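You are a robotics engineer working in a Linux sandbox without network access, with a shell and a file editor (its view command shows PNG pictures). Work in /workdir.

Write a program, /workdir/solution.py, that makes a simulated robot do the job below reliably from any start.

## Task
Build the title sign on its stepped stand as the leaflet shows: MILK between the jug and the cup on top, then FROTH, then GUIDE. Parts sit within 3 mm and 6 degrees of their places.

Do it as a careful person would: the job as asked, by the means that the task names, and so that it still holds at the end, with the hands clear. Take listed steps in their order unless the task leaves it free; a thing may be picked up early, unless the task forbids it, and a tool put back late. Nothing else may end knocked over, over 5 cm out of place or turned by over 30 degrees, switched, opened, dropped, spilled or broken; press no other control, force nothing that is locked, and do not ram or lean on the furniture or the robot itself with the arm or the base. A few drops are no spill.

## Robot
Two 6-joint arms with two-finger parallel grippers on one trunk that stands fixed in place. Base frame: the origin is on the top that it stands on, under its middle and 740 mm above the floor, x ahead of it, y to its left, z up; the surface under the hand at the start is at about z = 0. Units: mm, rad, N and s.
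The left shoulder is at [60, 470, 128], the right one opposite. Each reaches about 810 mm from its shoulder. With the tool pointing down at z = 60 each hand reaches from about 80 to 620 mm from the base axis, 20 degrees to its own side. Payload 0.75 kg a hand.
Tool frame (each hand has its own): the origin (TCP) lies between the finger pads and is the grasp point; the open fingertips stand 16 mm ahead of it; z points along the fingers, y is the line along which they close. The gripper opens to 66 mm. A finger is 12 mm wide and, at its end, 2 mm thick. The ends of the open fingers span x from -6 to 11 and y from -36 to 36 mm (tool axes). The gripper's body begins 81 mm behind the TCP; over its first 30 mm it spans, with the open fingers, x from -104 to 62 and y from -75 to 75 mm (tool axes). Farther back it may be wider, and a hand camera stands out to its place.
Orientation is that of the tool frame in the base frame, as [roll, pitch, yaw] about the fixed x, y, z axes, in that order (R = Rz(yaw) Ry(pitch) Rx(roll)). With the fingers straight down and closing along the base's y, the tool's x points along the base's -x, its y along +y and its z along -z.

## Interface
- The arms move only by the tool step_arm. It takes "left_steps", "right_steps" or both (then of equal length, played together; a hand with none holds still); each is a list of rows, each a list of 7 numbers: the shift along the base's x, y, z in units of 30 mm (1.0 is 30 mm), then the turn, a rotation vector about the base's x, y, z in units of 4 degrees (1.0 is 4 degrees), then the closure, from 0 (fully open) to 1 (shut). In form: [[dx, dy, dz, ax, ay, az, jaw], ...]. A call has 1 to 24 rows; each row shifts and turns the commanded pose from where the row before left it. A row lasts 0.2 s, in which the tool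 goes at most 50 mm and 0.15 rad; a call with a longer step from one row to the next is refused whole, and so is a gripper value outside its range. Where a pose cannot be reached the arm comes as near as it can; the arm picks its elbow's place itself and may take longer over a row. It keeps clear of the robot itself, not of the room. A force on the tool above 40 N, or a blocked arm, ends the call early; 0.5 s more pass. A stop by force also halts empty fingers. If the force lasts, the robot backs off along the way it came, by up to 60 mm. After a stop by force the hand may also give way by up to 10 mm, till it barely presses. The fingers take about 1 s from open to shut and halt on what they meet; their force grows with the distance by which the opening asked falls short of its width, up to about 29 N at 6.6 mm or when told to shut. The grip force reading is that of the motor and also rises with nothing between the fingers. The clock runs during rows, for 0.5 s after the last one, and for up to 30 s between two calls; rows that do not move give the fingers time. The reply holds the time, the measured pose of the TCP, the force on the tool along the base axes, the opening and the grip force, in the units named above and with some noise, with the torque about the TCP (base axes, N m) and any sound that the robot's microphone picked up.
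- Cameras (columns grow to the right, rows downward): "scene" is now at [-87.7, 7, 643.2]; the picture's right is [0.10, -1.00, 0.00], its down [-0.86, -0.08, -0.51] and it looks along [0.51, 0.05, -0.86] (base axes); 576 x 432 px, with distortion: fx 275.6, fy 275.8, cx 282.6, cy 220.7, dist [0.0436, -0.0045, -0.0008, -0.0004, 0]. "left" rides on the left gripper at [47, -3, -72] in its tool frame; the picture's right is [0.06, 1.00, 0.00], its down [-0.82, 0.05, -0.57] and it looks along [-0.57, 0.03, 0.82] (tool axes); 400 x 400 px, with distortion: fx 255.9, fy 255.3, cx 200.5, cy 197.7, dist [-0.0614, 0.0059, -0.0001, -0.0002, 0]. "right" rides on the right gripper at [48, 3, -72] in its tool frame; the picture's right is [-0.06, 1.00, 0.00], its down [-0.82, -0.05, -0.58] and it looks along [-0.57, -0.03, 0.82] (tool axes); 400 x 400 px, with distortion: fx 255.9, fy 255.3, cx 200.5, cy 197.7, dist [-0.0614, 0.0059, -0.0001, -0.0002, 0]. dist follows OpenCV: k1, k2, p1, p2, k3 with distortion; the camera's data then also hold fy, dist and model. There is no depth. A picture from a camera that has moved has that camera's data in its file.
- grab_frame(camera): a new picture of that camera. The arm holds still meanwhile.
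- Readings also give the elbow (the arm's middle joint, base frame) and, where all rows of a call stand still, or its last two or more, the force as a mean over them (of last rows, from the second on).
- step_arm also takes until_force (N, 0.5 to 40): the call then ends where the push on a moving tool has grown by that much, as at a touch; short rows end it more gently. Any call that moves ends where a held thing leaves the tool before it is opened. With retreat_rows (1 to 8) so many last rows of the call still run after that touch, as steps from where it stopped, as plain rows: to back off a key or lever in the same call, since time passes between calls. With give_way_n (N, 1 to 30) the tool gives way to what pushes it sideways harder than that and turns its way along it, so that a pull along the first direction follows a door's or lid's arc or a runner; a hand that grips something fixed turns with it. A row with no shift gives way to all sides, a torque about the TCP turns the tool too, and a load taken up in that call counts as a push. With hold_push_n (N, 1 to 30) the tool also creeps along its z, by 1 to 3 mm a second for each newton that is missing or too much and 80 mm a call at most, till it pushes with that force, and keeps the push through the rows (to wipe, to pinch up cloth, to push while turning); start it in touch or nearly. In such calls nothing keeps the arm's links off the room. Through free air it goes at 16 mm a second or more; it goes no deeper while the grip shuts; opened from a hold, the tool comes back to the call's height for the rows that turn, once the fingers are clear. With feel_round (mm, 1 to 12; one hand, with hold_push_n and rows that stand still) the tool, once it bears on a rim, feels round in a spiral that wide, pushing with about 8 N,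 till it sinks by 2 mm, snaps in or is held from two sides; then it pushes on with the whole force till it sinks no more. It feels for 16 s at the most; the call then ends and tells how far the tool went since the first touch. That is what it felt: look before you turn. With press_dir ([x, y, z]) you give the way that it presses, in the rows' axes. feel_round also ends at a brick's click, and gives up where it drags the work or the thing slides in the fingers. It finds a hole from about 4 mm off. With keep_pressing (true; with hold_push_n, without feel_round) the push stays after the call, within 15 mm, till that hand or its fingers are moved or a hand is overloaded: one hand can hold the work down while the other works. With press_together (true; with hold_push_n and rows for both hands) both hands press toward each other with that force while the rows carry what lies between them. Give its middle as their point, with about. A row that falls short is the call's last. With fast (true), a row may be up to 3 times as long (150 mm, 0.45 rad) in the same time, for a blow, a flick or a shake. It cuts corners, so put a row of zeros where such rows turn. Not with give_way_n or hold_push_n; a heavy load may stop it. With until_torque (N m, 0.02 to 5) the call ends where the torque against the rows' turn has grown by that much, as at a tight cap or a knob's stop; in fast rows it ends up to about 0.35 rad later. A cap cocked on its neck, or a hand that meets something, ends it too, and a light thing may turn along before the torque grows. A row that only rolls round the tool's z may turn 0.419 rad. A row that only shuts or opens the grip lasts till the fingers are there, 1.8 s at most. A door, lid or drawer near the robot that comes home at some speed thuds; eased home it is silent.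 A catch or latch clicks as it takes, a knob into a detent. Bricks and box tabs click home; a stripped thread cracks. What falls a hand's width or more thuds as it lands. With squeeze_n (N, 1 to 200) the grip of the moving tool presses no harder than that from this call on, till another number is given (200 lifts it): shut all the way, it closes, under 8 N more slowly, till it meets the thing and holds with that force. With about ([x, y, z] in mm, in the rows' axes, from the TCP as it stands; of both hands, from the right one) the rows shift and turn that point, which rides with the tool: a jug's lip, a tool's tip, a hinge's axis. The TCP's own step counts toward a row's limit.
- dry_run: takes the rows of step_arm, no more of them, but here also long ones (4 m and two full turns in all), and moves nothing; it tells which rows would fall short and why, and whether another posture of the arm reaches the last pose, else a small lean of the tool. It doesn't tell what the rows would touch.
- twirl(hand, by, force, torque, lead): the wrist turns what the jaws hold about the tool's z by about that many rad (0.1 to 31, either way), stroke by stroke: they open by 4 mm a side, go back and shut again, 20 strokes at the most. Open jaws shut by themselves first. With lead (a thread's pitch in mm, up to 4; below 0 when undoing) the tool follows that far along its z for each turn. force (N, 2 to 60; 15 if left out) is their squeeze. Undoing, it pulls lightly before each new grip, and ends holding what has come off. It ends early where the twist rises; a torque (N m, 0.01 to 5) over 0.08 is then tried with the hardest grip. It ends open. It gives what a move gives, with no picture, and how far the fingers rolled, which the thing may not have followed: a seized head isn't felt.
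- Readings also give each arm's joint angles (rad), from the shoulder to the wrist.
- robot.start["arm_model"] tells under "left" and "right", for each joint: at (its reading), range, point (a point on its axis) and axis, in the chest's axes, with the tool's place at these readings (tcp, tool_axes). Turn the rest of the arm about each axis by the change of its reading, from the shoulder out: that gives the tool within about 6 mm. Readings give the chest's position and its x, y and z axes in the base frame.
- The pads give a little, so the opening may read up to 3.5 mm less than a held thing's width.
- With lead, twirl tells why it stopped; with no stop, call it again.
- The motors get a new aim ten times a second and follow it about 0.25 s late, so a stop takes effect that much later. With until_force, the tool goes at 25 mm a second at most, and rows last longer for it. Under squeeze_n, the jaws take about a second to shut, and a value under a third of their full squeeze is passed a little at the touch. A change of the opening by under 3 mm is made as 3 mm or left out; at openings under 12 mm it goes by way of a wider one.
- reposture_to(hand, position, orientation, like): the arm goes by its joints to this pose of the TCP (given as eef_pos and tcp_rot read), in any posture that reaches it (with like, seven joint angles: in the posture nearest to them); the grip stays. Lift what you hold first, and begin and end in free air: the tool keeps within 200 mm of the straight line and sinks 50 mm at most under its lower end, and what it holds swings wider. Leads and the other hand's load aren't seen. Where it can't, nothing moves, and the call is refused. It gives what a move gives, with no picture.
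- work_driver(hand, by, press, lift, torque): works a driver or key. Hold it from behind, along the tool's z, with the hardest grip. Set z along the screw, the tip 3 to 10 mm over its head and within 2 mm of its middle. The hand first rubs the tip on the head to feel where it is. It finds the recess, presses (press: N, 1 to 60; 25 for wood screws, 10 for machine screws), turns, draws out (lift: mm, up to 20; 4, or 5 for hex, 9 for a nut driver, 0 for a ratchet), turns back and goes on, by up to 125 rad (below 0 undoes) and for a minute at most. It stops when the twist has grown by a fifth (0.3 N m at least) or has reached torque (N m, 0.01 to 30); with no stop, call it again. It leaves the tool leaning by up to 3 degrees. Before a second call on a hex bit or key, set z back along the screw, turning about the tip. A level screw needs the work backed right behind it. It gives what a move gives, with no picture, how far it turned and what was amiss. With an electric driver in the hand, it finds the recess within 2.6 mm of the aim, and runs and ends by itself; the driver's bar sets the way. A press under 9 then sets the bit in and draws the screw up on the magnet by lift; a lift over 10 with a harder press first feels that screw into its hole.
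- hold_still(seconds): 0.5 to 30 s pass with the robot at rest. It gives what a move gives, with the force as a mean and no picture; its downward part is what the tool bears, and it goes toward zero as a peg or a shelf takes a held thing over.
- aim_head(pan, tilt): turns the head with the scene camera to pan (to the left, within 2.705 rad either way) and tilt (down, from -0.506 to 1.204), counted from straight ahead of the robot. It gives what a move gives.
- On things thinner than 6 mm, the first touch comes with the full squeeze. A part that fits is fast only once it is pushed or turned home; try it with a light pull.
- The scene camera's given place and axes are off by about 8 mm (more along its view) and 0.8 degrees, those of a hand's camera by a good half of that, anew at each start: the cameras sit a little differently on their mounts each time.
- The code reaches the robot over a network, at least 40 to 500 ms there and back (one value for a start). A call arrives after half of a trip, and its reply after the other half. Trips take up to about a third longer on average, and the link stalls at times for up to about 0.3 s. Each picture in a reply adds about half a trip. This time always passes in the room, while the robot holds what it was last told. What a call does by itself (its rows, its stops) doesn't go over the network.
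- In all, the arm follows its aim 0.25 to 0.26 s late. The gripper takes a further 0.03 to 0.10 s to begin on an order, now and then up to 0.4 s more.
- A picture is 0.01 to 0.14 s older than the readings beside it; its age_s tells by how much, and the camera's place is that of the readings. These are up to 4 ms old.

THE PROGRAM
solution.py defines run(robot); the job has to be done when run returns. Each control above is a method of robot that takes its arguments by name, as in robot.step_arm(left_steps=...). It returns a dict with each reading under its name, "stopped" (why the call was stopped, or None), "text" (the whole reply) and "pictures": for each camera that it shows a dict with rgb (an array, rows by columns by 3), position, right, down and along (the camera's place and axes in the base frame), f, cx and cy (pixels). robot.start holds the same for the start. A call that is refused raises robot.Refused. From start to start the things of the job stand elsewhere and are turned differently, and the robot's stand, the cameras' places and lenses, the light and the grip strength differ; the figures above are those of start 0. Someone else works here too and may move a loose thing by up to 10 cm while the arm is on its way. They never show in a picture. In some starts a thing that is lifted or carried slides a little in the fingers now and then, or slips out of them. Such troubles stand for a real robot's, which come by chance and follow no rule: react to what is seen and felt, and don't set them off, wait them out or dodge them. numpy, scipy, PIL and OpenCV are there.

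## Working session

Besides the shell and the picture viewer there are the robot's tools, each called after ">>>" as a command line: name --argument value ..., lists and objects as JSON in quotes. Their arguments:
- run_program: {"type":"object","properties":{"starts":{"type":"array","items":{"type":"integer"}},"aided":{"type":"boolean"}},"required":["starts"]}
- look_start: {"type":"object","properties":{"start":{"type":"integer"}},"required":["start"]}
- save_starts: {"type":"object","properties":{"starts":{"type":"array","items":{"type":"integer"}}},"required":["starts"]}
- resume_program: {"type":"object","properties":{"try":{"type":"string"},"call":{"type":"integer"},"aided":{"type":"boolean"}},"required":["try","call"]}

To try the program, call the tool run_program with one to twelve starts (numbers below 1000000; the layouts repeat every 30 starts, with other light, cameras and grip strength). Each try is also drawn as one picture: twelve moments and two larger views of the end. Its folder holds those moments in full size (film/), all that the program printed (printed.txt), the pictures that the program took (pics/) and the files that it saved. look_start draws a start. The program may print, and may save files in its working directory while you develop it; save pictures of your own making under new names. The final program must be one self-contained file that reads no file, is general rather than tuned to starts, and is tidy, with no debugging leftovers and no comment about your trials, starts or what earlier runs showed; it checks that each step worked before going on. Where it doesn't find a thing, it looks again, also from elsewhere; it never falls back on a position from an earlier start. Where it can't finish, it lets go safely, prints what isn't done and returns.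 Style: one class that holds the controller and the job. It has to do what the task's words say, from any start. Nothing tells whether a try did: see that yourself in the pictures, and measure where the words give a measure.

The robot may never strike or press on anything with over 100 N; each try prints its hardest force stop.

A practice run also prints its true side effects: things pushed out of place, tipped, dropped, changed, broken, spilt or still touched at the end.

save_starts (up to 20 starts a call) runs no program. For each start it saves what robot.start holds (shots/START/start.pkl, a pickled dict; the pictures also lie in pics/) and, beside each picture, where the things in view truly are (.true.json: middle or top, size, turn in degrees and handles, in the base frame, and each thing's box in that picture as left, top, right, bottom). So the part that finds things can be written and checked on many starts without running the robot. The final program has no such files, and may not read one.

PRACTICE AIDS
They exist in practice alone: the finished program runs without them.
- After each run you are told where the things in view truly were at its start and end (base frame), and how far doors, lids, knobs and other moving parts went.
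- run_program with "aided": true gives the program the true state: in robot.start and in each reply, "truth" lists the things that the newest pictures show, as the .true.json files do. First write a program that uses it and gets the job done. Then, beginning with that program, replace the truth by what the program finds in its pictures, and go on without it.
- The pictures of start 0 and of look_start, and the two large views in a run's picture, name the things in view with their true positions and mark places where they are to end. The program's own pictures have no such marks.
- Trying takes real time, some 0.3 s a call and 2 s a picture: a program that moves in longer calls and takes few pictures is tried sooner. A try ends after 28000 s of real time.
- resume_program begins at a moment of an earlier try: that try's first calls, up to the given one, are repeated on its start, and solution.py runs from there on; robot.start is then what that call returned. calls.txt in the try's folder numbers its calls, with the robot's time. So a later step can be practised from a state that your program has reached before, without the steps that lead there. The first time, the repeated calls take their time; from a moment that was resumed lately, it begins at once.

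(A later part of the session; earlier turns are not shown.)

```bash
cd /workdir && cat src/c_vision.py src/d_find.py
```

```text
# ---------------------------------------------------------------- cameras

def make_view(picture):
    axes = np.array([picture['right'], picture['down'], picture['along']]).T
    rgb = np.ascontiguousarray(picture['rgb'])
    return Record(pose=frame(picture['position'], Rotation.from_matrix(axes).as_matrix()),
                  parent=None, rgb=rgb, image=rgb.astype(np.float32),
                  focal=np.array([picture['f'], picture['fy']]),
                  centre=np.array([picture['cx'], picture['cy']]),
                  lens=np.array(picture['dist'], float), size=np.array(rgb.shape[1::-1]),
                  mask=np.zeros(rgb.shape[:2], np.uint8), edge_maps=None)


def project(view, points, pose=None):
    """Pixels and depths of points."""
    local = apply(inv(view.pose if pose is None else pose), points)
    depth = np.maximum(local[..., 2], 1.0)
    x, y = local[..., 0] / depth, local[..., 1] / depth
    k1, k2, p1, p2 = view.lens[:4]
    r2 = np.minimum(x * x + y * y, 2.5)
    gain = 1 + r2 * (k1 + k2 * r2)
    u = x * gain + 2 * p1 * x * y + p2 * (r2 + 2 * np.minimum(x * x, 2.5))
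    v = y * gain + 2 * p2 * x * y + p1 * (r2 + 2 * np.minimum(y * y, 2.5))
    return np.stack([u, v], -1) * view.focal + view.centre, local[..., 2]


def pixel_rates(view, points, normals):
    """How fast the points' images move along the normals as the points move."""
    local = apply(inv(view.pose), points)
    x, y = local[:, 0] / local[:, 2], local[:, 1] / local[:, 2]
    r2 = x * x + y * y
    k1, k2 = view.lens[:2]
    gain, scaled = 1 + r2 * (k1 + k2 * r2), normals * view.focal
    radial = (scaled[:, 0] * x + scaled[:, 1] * y) * 2 * (k1 + 2 * k2 * r2)
    a, b = scaled[:, 0] * gain + radial * x, scaled[:, 1] * gain + radial * y
    return np.c_[a, b, -a * x - b * y] / local[:, 2:] @ view.pose[:3, :3].T


def on_plane(view, pixels, height):
    """Where the rays through pixels meet a level plane."""
    matrix = np.diag(np.r_[view.focal, 1])
    matrix[:2, 2] = view.centre
    flat = cv2.undistortPoints(np.array(pixels, float).reshape(-1, 1, 2), matrix, view.lens)
    rays = np.c_[flat[:, 0], np.ones(len(flat))] @ view.pose[:3, :3].T
    eye = view.pose[:3, 3]
    return eye + rays * ((height - eye[2]) / np.minimum(rays[:, 2:], -1e-3))


def in_sight(view, pixels, depths, margin=4):
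    ok = (depths > 15) & ((pixels > margin) & (pixels < view.size - 1 - margin)).all(-1)
    return ok & (pick(view.mask, pixels) == 0)


def pick(image, pixels):
    """The image's values at the nearest pixels."""
    u = np.clip(pixels[..., 0] + 0.5, 0, image.shape[1] - 1).astype(int)
    v = np.clip(pixels[..., 1] + 0.5, 0, image.shape[0] - 1).astype(int)
    return image[v, u]


def hidden(eye, points, things):
    """Which points lie behind any of the things."""
    out = np.zeros(len(points), bool)
    way = unit(points - eye)
    ends = points - 0.8 * way
    for thing in things:
        offset = middle(thing) - eye
        near = np.flatnonzero(offset @ offset - (way @ offset) ** 2 < thing.shape.radius ** 2)
        if not len(near):
            continue
        back = inv(thing.pose)
        own_eye, own_ends = apply(back, eye), apply(back, ends[near])
        for solid in thing.shape.prisms:
            start = solid.axes @ own_eye
            ray = own_ends @ solid.axes.T - start
            ray[np.abs(ray) < 1e-9] = 1e-9
            ta, tb = (solid.low + 0.02 - start) / ray, (solid.high - 0.02 - start) / ray
            enter = np.maximum(np.minimum(ta, tb).max(1), 0)
            leave = np.minimum(np.maximum(ta, tb).min(1), 1)
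            i = np.flatnonzero((enter < leave) & ~out[near])
            if not len(i):
                continue
            p = start[:2] + enter[i, None] * ray[i, :2]
            r = (leave - enter)[i, None] * ray[i, :2]
            side = solid.b - solid.a
            dx, dy = solid.a[:, 0] - p[:, :1], solid.a[:, 1] - p[:, 1:]
            cross = r[:, :1] * side[:, 1] - r[:, 1:] * side[:, 0]
            cross[np.abs(cross) < 1e-12] = 1e-12
            t = (dx * side[:, 1] - dy * side[:, 0]) / cross
            s = (dx * r[:, 1:] - dy * r[:, :1]) / cross
            out[near[i]] = ((t > 0) & (t < 1) & (s >= 0) & (s <= 1)).any(1) | inside(solid, p + r / 2)
    return out


def image_normals(view, points, ways):
    """Pixels of edge points, the edges' normals there and pixels per mm of edge."""
    pixels = project(view, points)[0]
    along = (project(view, points + 0.5 * ways)[0] - pixels) * 2
    return pixels, unit(along[:, ::-1] * (-1, 1)), norm(along, axis=1)


def visible_edges(view, things, blockers, spacing=3.0):
    """Points on the things' edges that the view should show, a few pixels apart."""
    eye, parts = view.pose[:3, 3], []
    for number, thing in enumerate(things):
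        shape = thing.shape
        sight = unit(apply(inv(thing.pose), eye) - shape.points)
        a, b = (shape.normal_a * sight).sum(1), (shape.normal_b * sight).sum(1)
        faces = np.where(shape.kind == SHARP, np.maximum(a, b), np.minimum(a, b)) > 0.02
        points = apply(thing.pose, shape.points)
        i = np.flatnonzero(np.where(shape.kind == ROUNDED, a * b < 0, faces)
                           & in_sight(view, *project(view, points)))
        pixels, normals, scale = image_normals(view, points[i], shape.ways[i] @ thing.pose[:3, :3].T)
        count = np.floor(np.cumsum(np.minimum(scale * shape.span[i] / spacing, 1)))
        keep = np.diff(count, prepend=0) > 0
        parts.append(np.c_[np.full(len(i), number), shape.points[i], points[i], pixels, normals,
                           (a * b < 0)[i]][keep])
    rows = np.vstack(parts)
    rows = rows[~hidden(eye, rows[:, 4:7], blockers)]
    return Record(owner=rows[:, 0].astype(int), local=rows[:, 1:4], points=rows[:, 4:7],
                  pixels=rows[:, 7:9], normals=rows[:, 9:11], outline=rows[:, 11] > 0)


def find_edges(view, pixels, normals, reach, keep=3):
    """Offsets and strengths of the strongest colour steps along each normal."""
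    offsets = steps(reach + 1.5, 0.5)
    sideways = normals[:, ::-1] * (1, -1)
    spots = (pixels[:, None, None] + offsets[:, None, None] * normals[:, None, None]
             + steps(1, 1)[:, None] * sideways[:, None, None])
    spots = spots.reshape(len(pixels), -1, 2).astype(np.float32)
    strip = cv2.remap(view.image, spots[..., 0], spots[..., 1], cv2.INTER_CUBIC,
                      borderMode=cv2.BORDER_REPLICATE).reshape(len(pixels), -1, 3, 3).mean(2)
    slope = norm(strip[:, 4:] + strip[:, 3:-1] - strip[:, 1:-3] - strip[:, :-4], axis=2) / 3
    a, b, c = slope[:, :-2], slope[:, 1:-1], slope[:, 2:]
    peaks = np.where((b >= a) & (b > c), b, 0)
    places = offsets[3:-3] + np.clip(0.25 * (a - c) / np.minimum(a - 2 * b + c, -1e-6), -0.5, 0.5)
    best = np.argsort(-peaks, 1)[:, :keep]
    return np.take_along_axis(places, best, 1), np.take_along_axis(peaks, best, 1)


def edge_weights(misses, strengths, scale):
    """For each edge point, the weight and the miss of its best matching step."""
    quality = np.clip((strengths - 4) / 16, 0, 1) * np.sqrt(strengths / np.maximum(strengths[:, :1], 1))
    weights = quality / (1 + (misses / scale) ** 2) ** 2
    best = weights.argmax(1)[:, None]
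    return np.take_along_axis(weights, best, 1)[:, 0], np.take_along_axis(misses, best, 1)[:, 0]


def agreement(view, things, blockers):
    """For each thing, how well its edges show (0 to 1) and how many points tell."""
    edges = visible_edges(view, things, blockers)
    counts = np.bincount(edges.owner, minlength=len(things))
    if not counts.any():
        return np.zeros(len(things)), counts
    weights = edge_weights(*find_edges(view, edges.pixels, edges.normals, 2.5), 1.2)[0]
    return np.bincount(edges.owner, weights, len(things)) / np.maximum(counts, 1), counts


def fit(view, things, blockers, movers, covariance, reaches, start=None):
    """Nudges the movers (things, or the view) till the things' edges match the picture.

    Returns the nudges and their covariance; the prior is zero with `covariance`.
    """
    everyone = [view] + list(blockers) + [t for t in things if not among(t, blockers)]
    rest = {id(t): t.pose for t in everyone + list(movers)}
    column = {id(m): 6 * i for i, m in enumerate(movers)}

    def arrange(nudges):
        motions = {id(m): nudge(rest[id(m)], nudges[column[id(m)]:][:6]) @ inv(rest[id(m)])
                   for m in movers}
        for thing in everyone:
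            thing.pose = rest[id(thing)]
            for link in ancestry(thing):
                if id(link) in motions:
                    thing.pose = motions[id(link)] @ thing.pose

    prior = normal = inv(covariance)
    nudges = np.zeros(len(prior)) if start is None else start.copy()
    arrange(nudges)
    for reach in reaches:
        edges = visible_edges(view, things, blockers)
        if len(edges.owner) < 5:
            break
        offsets, strengths = find_edges(view, edges.pixels, edges.normals, reach)
        rates = pixel_rates(view, edges.points, edges.normals)
        slopes = np.zeros((len(rates), len(prior)))
        for number, thing in enumerate(things):
            own = edges.owner == number
            for link, sign in [(view, -1)] + [(link, 1) for link in ancestry(thing)]:
                if id(link) in column:
                    lever = np.cross(edges.points[own] - link.pose[:3, 3], rates[own])
                    slopes[own, column[id(link)]:column[id(link)] + 6] += sign * np.c_[rates[own], lever]
        change = np.zeros(len(prior))
        for round_ in range(6):
            scale = max(0.5, reach * 0.6 ** (round_ + 1))
            weights, misses = edge_weights(offsets - (slopes @ change)[:, None], strengths, scale)
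            weighted = slopes.T * (weights / (2 * scale) ** 2)
            normal = prior + weighted @ slopes
            change += np.linalg.solve(normal, weighted @ misses - prior @ (nudges + change))
        nudges += change
        arrange(nudges)
    return nudges, inv(normal)


def edge_maps(view):
    """How much each pixel looks like an edge, for eight directions of its normal."""
    if view.edge_maps is None:
        soft = cv2.GaussianBlur(np.sqrt(view.image + 8), (0, 0), 1.0)
        gx, gy = cv2.Sobel(soft, -1, 1, 0), cv2.Sobel(soft, -1, 0, 1)
        xx, xy, yy = (gx * gx).sum(2), (gx * gy).sum(2), (gy * gy).sum(2)
        maps = []
        for angle in np.arange(8) * np.pi / 8:
            c, s = np.cos(angle), np.sin(angle)
            across = np.sqrt(np.maximum(c * c * xx + 2 * c * s * xy + s * s * yy, 0))
            along = np.sqrt(np.maximum(s * s * xx - 2 * c * s * xy + c * c * yy, 0))
            strength = np.tanh(np.maximum(across - 1.5 * along - 0.5, 0) / 4).astype(np.float32)
            strength[view.mask > 0] = 0.15
            strength = cv2.GaussianBlur(strength, (0, 0), 1.5)
            strength[[0, -1]] = strength[:, [0, -1]] = 0.15
            maps.append(strength)
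        view.edge_maps = np.stack(maps, -1)
    return view.edge_maps


def edge_support(view, pixels, normals):
    """Mean edge likeness of sets of pixels (sets by points by 2) with the given normals."""
    direction = np.round(np.arctan2(normals[:, 1], normals[:, 0]) / np.pi * 8).astype(int) % 8
    u, v = np.moveaxis(np.clip(pixels + 0.5, 0, view.size - 1).astype(int), -1, 0)
    return edge_maps(view)[v, u, direction].mean(-1)


def camera_guesses(view, things, span, count=4):
    """Likely camera poses, when the picture may be up to `span` pixels off the map."""
    edges = visible_edges(view, things, things, 8)
    if len(edges.owner) < 10:
        return []
    distance = np.median(project(view, edges.points)[1])
    slides, found = lattice(steps(span, 2), steps(span, 2)), []
    for roll, zoom in product(steps(span / 6, 1.5), steps(span / 450, 0.04)):
        pose = view.pose @ shift(z=zoom * distance) @ turn(z=roll)
        pixels = project(view, edges.points, pose)[0]
        support = edge_support(view, pixels + slides[:, None], edges.normals @ rot((0, 0, roll * DEG))[:2, :2])
        du, dv = slides[support.argmax()] / view.focal / 1.1
        found.append((support.max(), pose @ frame(axes=rot((dv, -du, 0)))))
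    return [pose for _, pose in sorted(found, key=lambda item: -item[0])[:count]]


def pose_guesses(view, things, blockers, poses, slides, count=4):
    """The likeliest of the poses of things[0], each with its best slide; the rest ride on it."""
    rest, found = [thing.pose for thing in things], []
    for pose in poses:
        for thing, own in zip(things, rest):
            thing.pose = pose @ inv(rest[0]) @ own
        edges = visible_edges(view, things, things + list(blockers))
        i = np.arange(len(edges.owner))[::len(edges.owner) // 150 + 1]
        if len(i) >= 10:
            pixels = project(view, edges.points[i] + slides[:, None])[0]
            support = edge_support(view, pixels, edges.normals[i])
            found.append((support.max(), frame(slides[support.argmax()]) @ pose))
    for thing, own in zip(things, rest):
        thing.pose = own
    return [pose for _, pose in sorted(found, key=lambda item: -item[0])[:count]]


# Outline of one finger in the tool frame, with its inner tip at y = 0.
FINGER_LINES = (((-2.8, 0.25, 13), (-24, 6.14, -45), 16), ((0.75, -0.05, 16), (5.75, -0.02, 16), 5),
                ((8.88, 3.7, 12), (14.3, 15.35, -15), 12))
FINGER_TIP = np.array([(-1.75, 0, 16), (8.25, 0, 16), (8.3, 2.2, 16), (14.3, 15.4, -15),
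                       (20, 21, -30), (28, 8, -48), (28, 26, -48), (30, 8, -58), (-27, 6.8, -52),
                       (-29, 7.5, -60), (-27, 26, -55), (-10, 20, -20)])
FINGER_ROOT = np.vstack([FINGER_TIP[5:11], lattice((-22, 25), (8, 60), (-72,))])


def camera_mount(view, nominal, opening):
    """The camera's true pose in the tool frame, from the outline of the open fingers."""
    points, ways = [], []
    for side, (number, (start, end, count)) in product((1, -1), enumerate(FINGER_LINES)):
        line = (np.linspace(start, end, count) + (0, opening / 2, 0)) * (1, side, 1)
        points.append(line)
        ways.append(np.tile(unit(line[1] - line[0]) * (side if number else -side), (count, 1)))
    points, ways = np.vstack(points), np.vstack(ways)
    view.pose = nominal
    normals = image_normals(view, points, ways)[1]
    shade = cv2.GaussianBlur(np.log(view.image.mean(2) + 15), (0, 0), 1.5)
    slope = np.dstack([cv2.Sobel(shade, -1, 1, 0), cv2.Sobel(shade, -1, 0, 1)])
    slides = lattice(steps(14, 1), steps(10, 1), steps(20, 1.5))
    darkening = (pick(slope, project(view, points - slides[:, None])[0]) * normals).sum(-1)
    change = np.r_[slides[darkening.clip(-1, 1).mean(1).argmin()], 0, 0, 0]
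    for reach in (4, 2, 2):
        view.pose = nudge(nominal, change)
        pixels, normals, _ = image_normals(view, points, ways)
        offsets, strengths = find_edges(view, pixels, normals, reach, 1)
        ok = (strengths[:, 0] > 10) & in_sight(view, pixels, 100)
        found = (pixels + offsets * normals)[ok]

        def misses(step):
            seen = project(view, points[ok], nudge(nominal, step))[0]
            return np.r_[((seen - found) * normals[ok]).sum(1) / 0.3, step / (5, 5, 8, .01, .01, .01)]

        change = least_squares(misses, change, loss='soft_l1', x_scale='jac').x
    return nudge(nominal, change)


def mask_hull(view, points, pose=None):
    """Masks the part of the picture that the points' hull covers."""
    between = [points + (point - points) * share for point in points for share in (0.25, 0.5, 1)]
    pixels = project(view, np.vstack(between), pose)[0].clip(-3000, 3000)
    hull = cv2.convexHull(pixels.round().astype(np.int32))
    cv2.fillConvexPoly(view.mask, hull, 1)
    cv2.polylines(view.mask, [hull], True, 1, 6)


def mask_fingers(view, mount, opening):
    for side, part in product((1, -1), (FINGER_TIP, FINGER_ROOT)):
        mask_hull(view, (part + (0, opening / 2, 0)) * (1, side, 1), mount)


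# ---------------------------------------------------------------- finding things

GRID_X, GRID_Y = np.arange(-160, 760, 4.0), np.arange(-800, 800, 4.0)
HEAD_AIMS = ((0, 1.05), (-0.6, 1.0), (0.6, 1.0))
# Paint, height and apparent size of the large things as the head sees them.
FOOTPRINTS = {'stand': ('brown', 60, 284, 210), 'rack': ('pale', 25, 188, 115),
              'rail5': ('tan', 14, 280, 30), 'rail6': ('tan', 14, 280, 30)}
# A loose piece stands on its tab or lies on either face.
RESTS = (shift(z=TAB), shift(z=THICK / 2) @ turn(x=-90), shift(z=THICK / 2) @ turn(x=90))
LOOSE = spread(np.eye(4), (3, 3, 0.4), (0.5, 0.5, 5))
IN_RACK = (0.8, 0.7, 0.25), (0.4, 0.4, 2.5)
IN_SLOT = (0.4, 0.4, 0.25), (0.4, 0.4, 1.5)
ON_PEGS = (0.5, 0.5, 0.25), (0.3, 0.1, 0.2)


def paint_masks(view):
    """Sorts the pixels by colour, judged against the green of the table."""
    logs = np.log(cv2.GaussianBlur(view.image, (0, 0), 0.7) + 4)
    red, blue, light = logs[..., 0] - logs[..., 1], logs[..., 2] - logs[..., 1], logs[..., 1]
    lit, table = (light > 4) & (view.mask == 0), np.array([-0.14, -0.14, 5.0])
    for _ in range(5):
        near = lit & (np.hypot(red - table[0], blue - table[1]) < 0.08)
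        if near.sum() > 500:
            table = np.array([np.median(part[near]) for part in (red, blue, light)])
    red, blue, light = red - table[0], blue - table[1], light - table[2]
    masks = {'green': (red < 0.09) & (red > -0.17) & (np.abs(blue) < 0.1) & (light > -0.8),
             'blue': (red < -0.05) & (red > -0.45) & (blue > 0.25) & (light > -0.8),
             'pale': (red > 0.075) & (red < 0.25) & (np.abs(blue) < 0.14) & (light > -0.75),
             'tan': (red > 0.25) & (red < 0.52) & (blue < -0.13) & (light > -0.6),
             'brown': (red > 0.25) & (red < 0.6) & (light < -0.55),
             'orange': (red > 0.56) & (blue < -0.36) & (light > -1.3)}
    halo = cv2.dilate(masks['orange'].astype(np.uint8), np.ones((7, 7))) > 0
    masks['white'] = masks['pale'] & (light > -0.4) & ~halo
    return {paint: mask & (view.mask == 0) for paint, mask in masks.items()}


def silhouettes(view, things, margin=1):
    """The pixels that the things' prisms cover, taken as boxes."""
    mask = np.zeros(view.mask.shape, np.uint8)
    for thing in things:
        for solid in thing.shape.prisms:
            if solid.paint == 'green':
                continue
            corners = lattice(*zip(solid.low, solid.high))
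            if thing.kind == 'stand' and solid.paint == 'brown':
                corners = np.array([(u, v, w) for u, v in solid.a for w in (solid.low[2], solid.high[2])])
            pixels, depths = project(view, apply(thing.pose, corners @ solid.axes))
            if (depths > 15).sum() > 2:
                hull = cv2.convexHull(pixels[depths > 15].clip(-3000, 3000).round().astype(np.int32))
                cv2.fillConvexPoly(mask, hull, 1)
    return cv2.dilate(mask, np.ones((2 * margin + 1,) * 2, np.uint8)) > 0


def footprint_matches(view, mask, height, length, width, count):
    """Level poses at which a rectangle of this size is best filled by the mask."""
    pixels, depths = project(view, lattice(GRID_X, GRID_Y, [height]))
    plan = (pick(mask, pixels) & in_sight(view, pixels, depths)).reshape(len(GRID_X), -1).astype(np.float32)
    offsets, yaws, fills = steps(np.hypot(length, width) / 2 + 16, 4), np.arange(-180, 0, 3), []
    for yaw in yaws:
        local = np.abs(apply(turn(z=-yaw), lattice(offsets, offsets, [0]))[:, :2])
        beyond = (local - (length / 2, width / 2)).max(1).reshape(len(offsets), -1)
        body, rim = beyond <= 0, (beyond > 4) & (beyond < 16)
        fills.append(cv2.filter2D(plan, -1, body / body.sum() - 0.6 * rim / rim.sum(),
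                                  borderType=cv2.BORDER_CONSTANT))
    best, way, found = np.max(fills, 0), np.argmax(fills, 0), []
    while len(found) < count and best.max() > 0.3:
        i, j = np.unravel_index(best.argmax(), best.shape)
        found.append(level(GRID_X[i], GRID_Y[j], 0, yaws[way[i, j]]))
        local = np.abs(apply(inv(found[-1]), lattice(GRID_X, GRID_Y, [0]))[:, :2])
        best[(local < (length * 0.7, width * 0.8)).all(1).reshape(best.shape)] = 0
    return found


def sightings(view, things):
    """Paint and middle pixel of each patch of a piece's colour that the things don't explain."""
    masks, found = paint_masks(view), []
    for paint in ('orange', 'white'):
        alike = [t for t in things if paint == 'white' or t.kind not in ('stand', 'rack')]
        mask = masks[paint] & ~silhouettes(view, alike, 2)
        joined = cv2.morphologyEx(mask.astype(np.uint8), cv2.MORPH_CLOSE, np.ones((3, 3)))
        count, labels, stats, middles = cv2.connectedComponentsWithStats(joined)
        for i in range(1, count):
            place = on_plane(view, middles[i], 25)[0]
            scale = norm(place - view.pose[:3, 3]) / view.focal[0]
            area, extent = stats[i, 4] * scale ** 2, stats[i, 2:4].max() * scale
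            if area < (60 if paint == 'orange' else 120) or extent > 95 or not within_reach(place):
                continue
            patch = (labels == i).astype(np.uint8)
            ring = cv2.dilate(patch, np.ones((11, 11))) > cv2.dilate(patch, np.ones((5, 5)))
            merit = masks['green'][ring].mean() + min(area / 500, 1) + (paint == 'orange')
            found.append(Record(paint=paint, place=place, pixel=middles[i], merit=merit))
    return sorted(found, key=lambda sighting: -sighting.merit)


def within_reach(place):
    nearest = min(norm((place - shoulder(side))[:2]) for side in SIDES.values())
    return place[0] > -120 and abs(place[1]) < 680 and 115 < nearest < 720 and norm(place[:2]) > 65


def clutter_heights(view, known):
    """For each cell of the table, how tall something unknown standing there could be."""
    masks = paint_masks(view)
    bare = (masks['green'] | masks['blue'] | known).astype(np.uint8)
    bare = cv2.morphologyEx(bare, cv2.MORPH_CLOSE, np.ones((6, 6)))
    cells = lattice(GRID_X, GRID_Y, [0])
    heights, covered = np.zeros(len(cells)), np.arange(len(cells))
    for height in range(0, 300, 10):
        pixels, depths = project(view, cells[covered] + (0, 0, height))
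        covered = covered[(pick(bare, pixels) == 0) & in_sight(view, pixels, depths)]
        heights[covered] += 10
    return cv2.dilate(heights.reshape(len(GRID_X), -1), np.ones((5, 5)))


def cell_values(grid, points):
    return pick(grid, (points[:, 1::-1] - (GRID_Y[0], GRID_X[0])) / 4)


def best_fit(view, thing, blockers, guesses, doubt, reaches=(4, 2, 2)):
    """Fits one thing from each guess; returns the best evidence, score and pose."""
    best = -np.inf, 0.0, thing.pose
    for guess in guesses:
        thing.pose = guess
        fit(view, [thing], blockers + [thing], [thing], doubt, reaches)
        (score,), (count,) = agreement(view, [thing], blockers + [thing])
        if (score - 0.4) * count > best[0] and count > 5:
            best = (score - 0.4) * count, score * count / (count + 5), thing.pose
    return best


def level_slides(reach, step):
    return lattice(steps(reach, step), steps(reach, step), [0])


def resting_guesses(view, thing, blockers, pixel, floor):
    """Likely poses of a loose piece that shows at this pixel, on a surface of this height."""
    guesses = []
    for rest in RESTS:
        centre = apply(rest, (0, 0, FOOT + 19))
        place = on_plane(view, pixel, floor + centre[2])[0]
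        poses = [frame(place) @ turn(z=yaw) @ frame(-centre) @ rest for yaw in range(0, 360, 10)]
        thing.pose = poses[0]
        guesses += pose_guesses(view, [thing], blockers, poses, level_slides(22, 2))
    return guesses
```

```bash
cd /workdir && cat src/e_arm.py src/f_plan.py
```

```text
# ---------------------------------------------------------------- arm geometry

SIDES = {'left': 1, 'right': -1}
UPPER_ARM, FOREARM, HAND = np.array([60.0, 0, 300]), 300.0, 200.0
TOOL_AXES = np.array([[0, 0, 1], [0, 1, 0], [-1, 0, 0.0]])
JOINT_LOW = np.array([-1.2, -1.4, 0.1, -2.2, 0.2, -2.98])
JOINT_HIGH = np.array([2.4, 1.18, 3.0, 2.2, 2.14, 2.98])
FULL_OPENING, FINGERTIP = 66.0, np.array([3.0, 0, 16])
DOWN = turn(y=180)
MOST_SAG = 0.05


def shoulder(side):
    return np.array([60.0, 470.0 * side, 128.1])


def chain(side, joints):
    """The tool's pose, and each joint's axis and a point on it."""
    place, axes, ways, points = shoulder(side), np.eye(3), [], []
    links = (((0, 0, -side), 0, (0, 0, 0)), ((0, 1, 0), 0, UPPER_ARM),
             ((0, 1, 0), -np.pi / 2, (0, 0, 0)), ((-side, 0, 0), 0, (FOREARM, 0, 0)),
             ((0, 1, 0), 0, (0, 0, 0)), ((-side, 0, 0), 0, (HAND, 0, 0)))
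    for angle, (way, offset, link) in zip(joints, links):
        ways.append(axes @ way)
        points.append(place)
        axes = axes @ rot(np.multiply(way, angle + offset))
        place = place + axes @ link
    return frame(place, axes @ TOOL_AXES), np.array(ways), np.array(points)


def joints_for(side, pose):
    """Elbow-up joint angles for a tool pose; None if it is too far off."""
    wrist = pose[:3, 3] - HAND * pose[:3, 2] - shoulder(side)
    upper, reach = norm(UPPER_ARM), norm(wrist)
    if not 60 < reach < upper + FOREARM - 0.5:
        return None
    swing = np.arctan2(wrist[1], wrist[0])
    slope = np.arctan2(np.hypot(*wrist[:2]), wrist[2])
    upper_slope = slope - np.arccos((upper ** 2 + reach ** 2 - FOREARM ** 2) / (2 * upper * reach))
    fore_slope = slope + np.arccos((FOREARM ** 2 + reach ** 2 - upper ** 2) / (2 * FOREARM * reach))
    lift = upper_slope - np.arctan2(UPPER_ARM[0], UPPER_ARM[2])
    own = (rot((0, 0, swing)) @ rot((0, fore_slope - np.pi / 2, 0))).T @ pose[:3, :3] @ TOOL_AXES.T
    return np.array([-side * swing, lift, fore_slope - lift, -side * np.arctan2(own[1, 0], -own[2, 0]),
                     np.arccos(np.clip(own[0, 0], -1, 1)), -side * np.arctan2(own[0, 1], own[0, 2])])


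# An arm's errors: joint offsets, then nudges of the tool and of the arm's base.
ARM_DOUBT = np.r_[np.array([1.5, 1, 1, 3, 2, 2]) * DEG, [1.5] * 3, [0.4 * DEG] * 3,
                  [3.5] * 3, [0.4 * DEG] * 3]


def mountings(side, errors):
    """The true base and tool, each relative to the one that the readings assume."""
    root = frame(shoulder(side))
    return nudge(root, errors[12:]) @ inv(root), nudge(np.eye(4), errors[6:12])


def error_rates(side, joints, at):
    """How a pose at the place `at`, carried by the tool, changes with the arm's errors."""
    tool, ways, points = chain(side, joints)
    columns = [np.c_[np.cross(ways, at - points), ways]]
    for axes, origin in ((tool[:3, :3].T, tool[:3, 3]), (np.eye(3), shoulder(side))):
        columns += [np.c_[axes, np.zeros((3, 3))], np.c_[np.cross(axes, at - origin), axes]]
    return np.vstack(columns).T


def dead_band(side, joints):
    """How far each joint's command leads the joint while friction holds it back."""
    wrist = chain(side, joints)[2][4] - shoulder(side)
    return np.array([1.5, 2.4 + 0.021 * np.hypot(*wrist[:2]), 5, 3.5, 3.5, 2]) * 1e-3


def box_points(low, high, spacing):
    axes = [np.linspace(a, b, max(2, int(np.ceil((b - a) / spacing)) + 1)) for a, b in zip(low, high)]
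    points = lattice(*axes)
    return points[((points == low) | (points == high)).any(1)]


def finger_points():
    rows = []
    for back in (0, 5, 10, 16, 23, 31, 38, 46, 55, 64):
        low, high = -2 - 0.365 * back, np.interp(back, (0, 31, 46, 64), (8.3, 14.3, 20, 28))
        outer = np.interp(back, (0, 31, 46, 64), (2.5, 15.4, 21, 26))
        rows.append(lattice(np.linspace(low, high, 2 + int(back / 15)), (0.093 * back, outer), (16 - back,)))
    return np.vstack(rows + [box_points((-28, 8, -81), (28, 40, -58), 16)])


FINGER_POINTS = finger_points()
HAND_POINTS = np.vstack([box_points(*box) for box in (
    ((-25, -75, -111), (25, 75, -81), 15), ((35, -18, -100), (62, 18, -68), 12),
    ((-104, -23, -140), (-30, 23, -90), 18), ((-40, -40, -235), (40, 40, -111), 28))])


def hand_points(opening):
    finger = FINGER_POINTS + (0, opening / 2, 0)
    return np.vstack([finger, finger * (1, -1, 1), HAND_POINTS])


def robot_parts():
    """The camera's pole and the arms' bases."""
    parts = [obstacle(np.eye(4), ((-48, -48, 0), (48, 48, 25)), ((-50, -25, 0), (25, 25, 130)),
                      ((-95, -25, 130), (0, 25, 330)), ((-170, -40, 330), (-40, 40, 700)))]
    for side in SIDES.values():
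        parts.append(obstacle(shift(*shoulder(side)[:2]), *[
            ((-x, -y, 0), (x, y, 170)) for x, y in ((78, 25), (68, 48), (48, 68), (25, 78))]))
    return parts


def arm_outlines(side, joints):
    """Sets of points whose hulls cover an arm's base, its links and its hand."""
    tool, _, pivots = chain(side, joints)
    cube = lattice(*[(-50, 50)] * 3)
    return [lattice((-190, 110), (-110, 110), (0, 30)) + pivots[0] * (1, 1, 0),
            apply(tool, lattice((-110, 70), (-80, 80), (-200, 20)))] + [
        np.vstack([a + cube, b + cube]) for a, b in zip([pivots[0] * (1, 1, 0), *pivots[1:4]], pivots[1:5])]


def clearance(points, things):
    """The least distance from the points to the things' boxes; negative inside one."""
    least = 100.0
    for thing in things:
        local = apply(inv(thing.pose), points)
        local = local[((local > thing.shape.low - least) & (local < thing.shape.high + least)).all(1)]
        if len(local):
            low, high = thing.shape.boxes[:, 0, None], thing.shape.boxes[:, 1, None]
            beyond = np.maximum(low - local, local - high)
            distance = norm(np.maximum(beyond, 0), axis=2) + np.minimum(beyond.max(2), 0)
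            least = min(least, distance.min())
            if least < 0:
                break
    return least


# ---------------------------------------------------------------- grips

def is_rail(thing):
    return thing.kind.startswith('rail')


def face_grip(x, z, facing, lean):
    """The tool in a part's frame: fingertips at (x, z), camera and lean toward `facing` x."""
    return shift(x, 0, z) @ turn(z=90 + 90 * facing) @ turn(y=180 - lean) @ frame(-FINGERTIP)


def make_grip(pose, cost, width, facing, roll=0):
    """With a roll the hand comes in aslant, and the part tips to meet the pads as they shut."""
    entry = shift(z=24) @ turn(x=roll) @ shift(z=-24) @ pose
    return Record(pose=pose, entry=entry, cost=cost + abs(roll) / 2, width=width, facing=facing)


def piece_grips(kind):
    """Grips on a piece's two faces, with the pads well on the material."""
    glyph = SHAPES[kind].prisms[0]
    pad = lattice(steps(4, 2) + FINGERTIP[0], [0], FINGERTIP[2] - np.array([0.5, 2, 4, 6, 9]))
    grips = []
    for facing, lean in product((1, -1), (-20, -10, 0, 10, 20, 30, 38)):
        options = []
        for x, depth in product(steps(12, 2), (7, 10, 13, 16)):
            pose = face_grip(x, glyph.high[1] - depth, facing, lean)
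            cover = inside(glyph, apply(pose, pad)[:, [0, 2]]).mean()
            cost = 8 * (1 - cover) + abs(x) / 12 + abs(depth - 13) / 4 + (lean / 25) ** 2 - min(lean, 0) / 5
            options.append((cost, x, pose))
        chosen = []
        for cost, x, pose in sorted(options, key=lambda item: item[0]):
            if len(chosen) < 3 and all(abs(x - other) >= 6 for other in chosen):
                grips += [make_grip(pose, cost, THICK, facing, roll) for roll in ((0,) if chosen else (0, 7, -7))]
                chosen.append(x)
    return grips


def foot_grips():
    """Grips across the foot's ends, by which a lying piece can be stood up."""
    return [make_grip(turn(z=180 * face) @ shift(0, 0.5, -0.5) @ turn(z=90) @ turn(y=180 - lean)
                      @ turn(z=180) @ frame(-FINGERTIP), 12 + abs(lean - 45) / 5, 34, 0)
            for face, lean in product((0, 1), (41, 45, 49))]


def rail_grips():
    return [make_grip(face_grip(facing * offset, 7, facing, lean), (offset / 30) ** 2 + (lean / 22) ** 2,
                      28, facing)
            for facing, offset, lean in product((1, -1), (-20, 0, 20, 40, 60), (0, 10, 20, 30, 40))]


GRIPS = {kind: piece_grips(kind) + foot_grips() for kind in GLYPHS}
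GRIPS.update(rail5=rail_grips(), rail6=rail_grips())


# A seat is a row and a slot in it; the slot None stands for the row's rail.
SEATS = [(row, None) for row in (2, 1, 0)] + [
    (row, slot) for row, kinds in enumerate(ROWS)
    for slot in sorted(range(len(kinds)), key=lambda i: abs(slot_x(i, len(kinds))))]
OPEN_TO_TAKE, OPEN_TO_LEAVE, REGRIP_COST = 16, 8, 12


def kind_for(seat):
    row, slot = seat
    return 'rail%d' % len(ROWS[row]) if slot is None else ROWS[row][slot]


def tipped(facing, angle):
    """A piece tipped about the front corner of its tab on the `facing` side."""
    corner = shift(9 * facing, -4, -TAB)
    return corner @ turn(x=angle, y=facing * angle) @ inv(corner)


def circle(radius):
    return [(radius * np.cos(angle), radius * np.sin(angle)) for angle in np.arange(9) * np.pi / 4]
```

```bash
cd /workdir && cat src/g_core.py
```

```text
# A step that could not be done as planned; the job looks again and goes on.
Setback = RuntimeError
SEEN = 0.5


class SignBuilder:
    """Holds the map of the table, drives both arms and does the job."""

    def __init__(self, robot):
        self.robot = robot
        self.covariance = np.zeros((0, 0))
        self.things = []
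        self.obstacles = robot_parts()
        self.clutter = np.zeros((len(GRID_X), len(GRID_Y)))
        self.placed, self.hints, self.failures = {}, [], Counter()
        self.arms = [self.make_arm(name) for name in SIDES]
        self.head = Record(errors=np.zeros(6), state=self.new_state(spread(np.eye(4), (6, 6, 10), 0.7)))

    def make_arm(self, name):
        start = self.robot.start
        arm = Record(name=name, side=SIDES[name], errors=np.zeros(len(ARM_DOUBT)),
                     state=self.new_state(np.diag(ARM_DOUBT ** 2)), local=np.eye(4), sag=np.zeros(6),
                     lead=np.zeros(6), held=None, hold=None, grip=None, parked=False)
        self.read(arm, start)
        arm.command, arm.aim, arm.opening = arm.joints, arm.joints, arm.width
        view = make_view(start['pictures'][name])
        arm.mount = camera_mount(view, inv(chain(arm.side, arm.joints)[0]) @ view.pose, arm.width)
        return arm

    # ------------------------------------------------------------ the map

    def new_state(self, covariance):
        """Adds unknowns to the joint estimate; returns their indices."""
        count = len(self.covariance)
        self.covariance = np.pad(self.covariance, (0, len(covariance)))
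        self.covariance[count:, count:] = covariance
        return np.arange(count, len(self.covariance))

    def put_on_map(self, thing, pose, place, angle, parent=None):
        """Notes where a thing is, give or take `place` mm and `angle` degrees."""
        self.carry(thing, pose)
        thing.pose, thing.parent = pose, parent
        if thing.state is None:
            thing.state = self.new_state(np.eye(6))
        self.covariance[thing.state] = self.covariance[:, thing.state] = 0
        self.loosen(thing, place, angle)
        if not among(thing, self.things):
            self.things.append(thing)
        return thing

    def take_off_map(self, thing):
        gone = self.family(thing)
        self.things = [other for other in self.things if not among(other, gone)]
        self.placed = {seat: part for seat, part in self.placed.items() if not among(part, gone)}

    def loosen(self, thing, place, angle):
        """Allows for a slide and a turn; single numbers mean on a level."""
        level_axes = np.isscalar(place)
        self.covariance[np.ix_(thing.state, thing.state)] += spread(
            np.eye(4) if level_axes else thing.pose, (place, place, 0.05) if level_axes else place,
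            (0.02, 0.02, angle) if level_axes else angle)

    def family(self, thing):
        return [other for other in self.things if among(thing, ancestry(other))]

    def carry(self, thing, pose):
        """Moves a thing on the map, with all that rides on it."""
        motion = pose @ inv(thing.pose)
        for member in self.family(thing):
            member.pose = motion @ member.pose

    def all_of(self, *kinds):
        return [thing for thing in self.things if thing.kind in kinds]

    @property
    def stand(self):
        return self.all_of('stand')[0]

    def missing(self, kinds):
        """Those of the job's things of these kinds that are not on the map."""
        return [kind for kind in kinds for _ in range(INVENTORY[kind] - len(self.all_of(kind)))]

    def refine(self, view, things, lead=None, guesses=(), needed=0.4):
        """Fits things to a picture; if they match, updates the map and the calibration.

        Guesses for the pose of `lead` (a thing or the view) are tried as well.
        """
        movers = [view]
        for thing in things:
            movers += [link for link in ancestry(thing) if not among(link, movers)]
        links = np.zeros((6 * len(movers), len(self.covariance)))
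        links[:6, view.state] = view.rates
        for number, thing in enumerate(movers[1:], 1):
            links[6 * number:6 * number + 6, thing.state] = np.eye(6)
        prior = links @ self.covariance @ links.T
        prior[:6, :6] += view.jitter
        blockers = self.things + view.riders
        saved = [(item, item.pose) for item in [view] + blockers]

        def trial(subjects, reaches, start):
            nudges, posterior = fit(view, subjects, blockers, movers, prior, reaches, start)
            scores, counts = agreement(view, subjects, blockers)
            for item, pose in saved:
                item.pose = pose
            surprise = nudges @ np.linalg.solve(prior, nudges)
            return Record(nudges=nudges, posterior=posterior, scores=scores, surprise=surprise,
                          score=scores @ counts / (counts.sum() + 5),
                          evidence=(scores - 0.3) @ counts - surprise / 4)

        trials = [trial(things, reaches, None) for reaches in ((3, 2, 2), (8, 5, 3, 2))]
        for guess in guesses:
            start = np.concatenate([gap(guess, lead.pose) * (mover is lead) for mover in movers])
            trials.append(trial(things, (6, 4, 3, 2), start))
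        best = max(trials, key=lambda result: result.evidence)
        matching = [thing for thing, score in zip(things, best.scores) if score > 0.3]
        if 0 < len(matching) < len(things):
            best = trial(matching, (3, 2), best.nudges)
        if best.score < needed or best.surprise > 80 + 5 * len(movers):
            return False
        gain = self.covariance @ links.T @ inv(prior)
        self.covariance -= gain @ (prior - best.posterior) @ gain.T
        self.covariance = (self.covariance + self.covariance.T) / 2
        change = gain @ best.nudges
        for thing in sorted(self.things, key=lambda t: -len(list(ancestry(t)))):
            self.carry(thing, nudge(thing.pose, change[thing.state]))
        for body in self.arms + [self.head]:
            body.errors = body.errors + change[body.state]
        seen_from = nudge(view.pose, best.nudges[:6])
        for rider in view.riders:
            rider.pose = seen_from @ inv(view.pose) @ rider.pose
        view.pose = seen_from
        if view.arm is not None:
            view.arm.local = np.eye(4)
            view.arm.local = view.pose @ inv(self.tool(view.arm) @ view.arm.mount)
        return True

    # ------------------------------------------------------------ looking

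    def snap(self, arm):
        """A picture from a hand's camera, posed by the calibrated readings."""
        view = make_view(self.robot.grab_frame(camera=arm.name)['pictures'][arm.name])
        self.covariance[arm.state, arm.state] += (0.01 * ARM_DOUBT) ** 2
        arm.local = np.eye(4)
        view.pose = self.tool(arm) @ arm.mount
        view.arm, view.state, view.riders = arm, arm.state, []
        view.rates = error_rates(arm.side, arm.joints + arm.errors[:6], view.pose[:3, 3])
        view.jitter = spread(view.pose, 0.6, 0.2)
        mask_fingers(view, arm.mount, max(arm.width, arm.grip.width if arm.held else 0))
        if arm.held:
            arm.held.pose, arm.held.parent = self.tool(arm) @ arm.hold, view
            view.riders.append(arm.held)
        return view

    def head_view(self, pan, tilt):
        self.robot.aim_head(pan=pan, tilt=tilt)
        view = make_view(self.robot.grab_frame(camera='scene')['pictures']['scene'])
        view.pose = view.pose @ nudge(np.eye(4), self.head.errors)
        view.arm, view.state, view.riders = None, self.head.state, []
        view.rates, view.jitter = np.kron(np.eye(2), view.pose[:3, :3]), spread(view.pose, 1.5, 0.15)
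        for arm in self.arms:
            for outline in arm_outlines(arm.side, arm.joints):
                mask_hull(view, outline)
        self.absorb(view)
        return view

    def look(self, arm):
        """Takes a picture with a hand's camera and brings the map up to date."""
        view = self.snap(arm)
        self.absorb(view)
        if arm.held and self.track_held(view) < 0.35:
            raise Setback('the part in the hand cannot be made out')
        return view

    def absorb(self, view):
        things = self.showing(view)
        if things:
            doubt = view.rates @ self.covariance[np.ix_(view.state, view.state)] @ view.rates.T
            span = 3 * view.focal[0] * np.sqrt(np.trace(doubt[3:, 3:]) + np.trace(doubt[:3, :3]) / 250 ** 2)
            self.refine(view, things, view, camera_guesses(view, things, min(span, 40)) if span > 9 else ())

    def showing(self, view, least=12):
        """The things of which the view should show enough to judge them."""
        if not self.things:
            return []
        edges = visible_edges(view, self.things, self.things + view.riders)
        counts = np.bincount(edges.owner, minlength=len(self.things))
        return [thing for thing, count in zip(self.things, counts)
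                if count >= least and (view.arm is None or thing.kind != 'leaflet')]

    def score(self, view, thing):
        scores, counts = agreement(view, [thing], self.things + view.riders)
        return scores[0] * counts[0] / (counts[0] + 5)

    def confirm(self, view, thing):
        """Whether the view shows the thing where the map has it, or so near that it can be put right."""
        if self.score(view, thing) > SEEN + 0.1:
            return True
        root = list(ancestry(thing))[-1]
        family = [root] + [member for member in self.family(root) if member is not root]
        others = [other for other in self.things + view.riders if not among(other, family)]
        swing = min(15, 900 / root.shape.radius)
        poses = [root.pose @ frame(axes=root.pose[:3, :3].T) @ turn(z=yaw) @ frame(axes=root.pose[:3, :3])
                 for yaw in steps(swing, swing / 5)]
        self.loosen(root, 4, swing / 3)
        self.refine(view, self.showing(view) or [thing], root,
                    pose_guesses(view, family, others, poses, level_slides(12, 1)))
        return self.score(view, thing) > SEEN

    def track_held(self, view):
        """Fits the held part, which may have slid or swung between the pads; returns the score."""
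        arm = view.arm
        part, tool = arm.held, view.pose @ inv(arm.mount)
        expected, pivot = tool @ arm.hold, tool @ frame(FINGERTIP - (0, 0, 4))
        doubt = spread(tool, (1.5, 0.5, 1.5), (1.5, 3, 1.5))
        _, score, pose = best_fit(view, part, self.things, [expected], doubt, (5, 3, 2))
        if score < 0.65:
            swung = [pivot @ turn(y=angle) @ inv(pivot) @ expected for angle in steps(24, 2)]
            slides = lattice(steps(9, 1), [0], steps(9, 1)) @ tool[:3, :3].T
            guesses = pose_guesses(view, [part], self.things, swung, slides, 6)
            _, other_score, other = best_fit(view, part, self.things, guesses, doubt, (5, 3, 2))
            if other_score > score + 0.05:
                score, pose = other_score, other
        part.pose, arm.hold = pose, inv(tool) @ pose
        return score

    def vantage(self, target, distance=190, azimuth=None, slope=50, arms=None, either_side=False):
        """An arm and a tool pose from which its camera sees the target, as nearly as asked as can be."""
        options, arms = [], arms or [arm for arm in self.arms if not arm.held]
        for arm, yaw, dip, range_ in product(arms, range(-180, 180, 15), (42, 50, 60, 70, 82),
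                                             (distance, distance + 60)):
            eye = target - range_ * (turn(z=yaw) @ turn(y=dip))[:3, 0]
            pose = frame(eye) @ turn(z=yaw) @ turn(y=105 + dip) @ frame(-arm.mount[:3, 3])
            joints = self.joints(arm, pose)
            if joints is None or joints[2] < 0.6:
                continue
            period = 180 if either_side else 360
            off = 0 if azimuth is None else abs((yaw - azimuth + period / 2) % period - period / 2)
            cost = (off / 25) ** 2 + ((dip - slope) / 18) ** 2 + (range_ - distance) / 50
            options.append((cost + 0.4 * np.abs(joints - arm.joints).sum(), arm, pose, eye, joints))
        probes = target + lattice((-8, 8), (-8, 8), (-8, 10))
        options.sort(key=lambda option: option[0])
        for most_hidden in (0, 4, 8):
            for _, arm, pose, eye, joints in options:
                covers = [t for t in self.things if clearance(target[None], [t]) > 8]
                if hidden(eye, probes, covers).sum() <= most_hidden and self.room(arm, joints) > 25 \
                        and self.swept(arm, joints)[:, 2].min() > 85:
                    return arm, pose
        raise Setback('no place to look from')

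    def look_at(self, target, *wishes, **more_wishes):
        arm, pose = self.vantage(target, *wishes, **more_wishes)
        arm.opening = FULL_OPENING
        self.travel(arm, pose)
        return self.look(arm)

    # ------------------------------------------------------------ moving

    def read(self, arm, reply):
        axes = Rotation.from_euler('xyz', reply[arm.name + '_tcp_rot']).as_matrix()
        joints = joints_for(arm.side, frame(reply[arm.name + '_eef_pos'], axes))
        coarse = np.delete(reply[arm.name + '_joint angles'], 2)
        arm.joints = joints if joints is not None and np.abs(joints - coarse).max() < 0.05 else coarse
        arm.width = reply[arm.name + '_grip_width']

    def tool(self, arm, joints=None):
        """Where the tool truly is at these readings (by default the present ones)."""
        base, hand = mountings(arm.side, arm.errors)
        joints = arm.joints if joints is None else joints
        return arm.local @ base @ chain(arm.side, joints + arm.errors[:6])[0] @ hand

    def joints(self, arm, pose):
        """The readings at which the tool truly has this pose; None if out of reach."""
        base, hand = mountings(arm.side, arm.errors)
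        joints = joints_for(arm.side, inv(arm.local @ base) @ pose @ inv(hand))
        if joints is None:
            return None
        joints = joints - arm.errors[:6]
        return joints if ((joints > JOINT_LOW) & (joints < JOINT_HIGH)).all() else None

    def rows(self, arm, commands):
        poses = [chain(arm.side, joints)[0] for joints in [arm.command] + commands]
        closure = float(np.clip(1 - arm.opening / FULL_OPENING, 0, 1))
        return [(gap(b, a) / np.repeat((30, 4 * DEG), 3)).tolist() + [closure]
                for a, b in zip(poses, poses[1:])]

    def send(self, arm, commands):
        """Plays joint commands, one a row, and watches for stops and for a lost part."""
        arm.parked = False
        for first in range(0, len(commands), 24):
            batch = commands[first:first + 24]
            reply = self.robot.step_arm(**{arm.name + '_steps': self.rows(arm, batch)})
            arm.command = batch[-1]
            for each in self.arms:
                self.read(each, reply)
            if reply['stopped']:
                arm.command = arm.aim = arm.joints
            if arm.held and arm.width < arm.grip.width - 5:
                self.lose(arm.held, apply(self.tool(arm) @ arm.hold, arm.held.shape.middle))
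                arm.held = None
                raise Setback('the part slipped out of the fingers')
            if reply['stopped']:
                raise Setback('the arm was stopped: ' + reply['stopped'])

    def follow(self, arm, path, pace=45.0, free=True):
        """Goes through joint waypoints at `pace` mm a row, allowing for sag and friction.

        In free air the sag is learned anew from where the arm comes to rest.
        """
        commands, before, last = [arm.command], arm.joints, arm.joints if free else arm.aim
        for joints in path:
            band, way = dead_band(arm.side, joints), joints - last
            arm.lead = np.where(np.abs(way) > 1.5e-3, np.sign(way), arm.lead)
            start, end = commands[-1], joints + arm.sag + band * arm.lead
            samples = [chain(arm.side, q)[0]
                       for q in np.linspace(start, end, 2 + int(np.abs(end - start).sum() * 3))]
            strides = np.max([apart(a, b) for a, b in zip(samples, samples[1:])], 0) * (len(samples) - 1)
            count = int(max(strides[0] / pace, strides[1] / (pace / 6))) + 1
            commands += list(np.linspace(start, end, count + 1)[1:])
            last = joints
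        arm.aim = last
        self.send(arm, commands[1:] + [commands[-1]] * (pace > 20))
        if free:
            lag = arm.command - arm.joints
            if np.abs(lag).max() > 3 * MOST_SAG:
                raise Setback('the arm fell short')
            moved = (np.abs(way) > 2e-3) & (np.abs(arm.joints - before) > 2e-3)
            sag = np.where(moved, lag - band * arm.lead, np.clip(arm.sag, lag - band, lag + band))
            arm.sag = sag.clip(-MOST_SAG, MOST_SAG)
            arm.lead = ((lag - arm.sag) / band).clip(-1, 1)

    def glide(self, arm, poses, pace=12.0, free=True):
        """Takes the tool through poses along straight lines."""
        path, last = [], self.tool(arm, None if free else arm.aim)
        for pose in poses:
            step = gap(pose, last)
            count = int(norm(step[:3]) / 25) + 1
            path += [self.joints(arm, nudge(last, step * (k + 1) / count)) for k in range(count)]
            last = pose
        if any(joints is None for joints in path):
            raise Setback('out of reach')
        self.follow(arm, path, pace, free)

    def settle(self, arm, pose, tolerance, point=FINGERTIP, tries=4):
        """Brings a point of the tool to rest within `tolerance`, and twice that in height."""
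        for attempt in range(tries + 1):
            miss = apply(self.tool(arm), point) - apply(pose, point)
            if attempt == tries or norm(miss * (1, 1, 0.5)) < tolerance and apart(self.tool(arm), pose)[1] < 1:
                return miss
            self.glide(arm, [pose])

    def set_jaws(self, arm, opening):
        arm.opening = opening
        self.send(arm, [arm.command])

    def swept(self, arm, joints):
        """Points on the hand, the forearm and what the hand holds."""
        tool, (_, _, pivots) = self.tool(arm, joints), chain(arm.side, joints)
        points = [apply(tool, hand_points(max(arm.width, arm.opening))),
                  np.linspace(pivots[2], pivots[4], 8) - (0, 0, 40)]
        if arm.held:
            points.append(apply(tool @ arm.hold, box_points(arm.held.shape.low, arm.held.shape.high, 12)))
        return np.vstack(points)

    def space(self, points, but=()):
        """How far the points keep from the table, its clutter and the things on the map."""
        things = [thing for thing in self.things + self.obstacles if not among(thing, but)]
        return min(clearance(points, things), (points[:, 2] - 0.7 * cell_values(self.clutter, points)).min())

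    def room(self, arm, joints):
        return self.space(self.swept(arm, joints))

    def raised(self, arm, joints, height, pull=0):
        """The posture with the tool higher up and drawn in, leaning toward the shoulder if it must."""
        pose = self.tool(arm, joints)
        inward = unit((shoulder(arm.side) - pose[:3, 3]) * (1, 1, 0))
        for lean in range(0, 44, 2):
            step = np.r_[inward * (pull + 6 * max(0, lean - 24)) + (0, 0, height),
                         np.cross((0, 0, 1), inward) * lean * DEG]
            found = self.joints(arm, nudge(pose, step))
            if found is not None and found[2] > min(0.6, joints[2]):
                return found
        return None

    def route(self, arm, goal):
        """Joint waypoints to the goal that keep clear of everything on the map."""
        start, best = arm.joints, Record(lack=np.inf, danger=True)
        rooms = [self.room(arm, joints) for joints in (start, goal)]
        ends = [self.tool(arm, joints)[:3, 3] for joints in (start, goal)]
        hanging = ends[0][2] - self.swept(arm, start)[:, 2].min()
        floor = 80 + hanging if norm(ends[0] - ends[1]) > 100 else 0
        for pull, rise in product((0, 80, -60, 160), (0, 25, 50, 90, 140, 200)):
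            top = max(ends[0][2], ends[1][2], floor) + rise
            path = [self.raised(arm, joints, top - end[2], pull) for joints, end in zip((start, goal), ends)]
            if any(joints is None for joints in path):
                continue
            path, lack, danger = [start] + path + [goal], 0.0, False
            samples = [np.linspace(a, b, 2 + int(np.abs(b - a) @ (22, 20, 20, 10, 10, 6)))[1:]
                       for a, b in zip(path, path[1:])]
            for joints in np.vstack(samples):
                place, room = self.tool(arm, joints)[:3, 3], self.room(arm, joints)
                wanted = min([25] + [own - 3 + 0.25 * norm(place - end) for own, end in zip(rooms, ends)])
                lack, danger = max(lack, wanted - room), danger or room < min(wanted - 4, 8)
                if (danger, lack) > (best.danger, best.lack):
                    break
            if (danger, lack) < (best.danger, best.lack):
                best = Record(lack=lack, danger=danger, path=path[1:])
            if lack == 0:
                break
        if best.danger:
            raise Setback('no clear way')
        return best.path

    def travel(self, arm, pose, make_way=True):
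        """Takes the tool to a pose in free air, the other arm first making way."""
        if make_way:
            self.park(*[other for other in self.arms if other is not arm])
        arm.local = np.eye(4)
        goal = self.joints(arm, pose)
        if goal is None:
            raise Setback('out of reach')
        path = self.route(arm, goal)
        path = [b for a, b in zip([arm.joints] + path, path) if np.abs(b - a).max() > 0.01] or [goal]
        self.follow(arm, path)

    def park(self, *arms):
        for arm in arms:
            if not arm.parked:
                self.travel(arm, shift(230, 470 * arm.side, 300) @ DOWN, make_way=False)
                arm.parked = True
```

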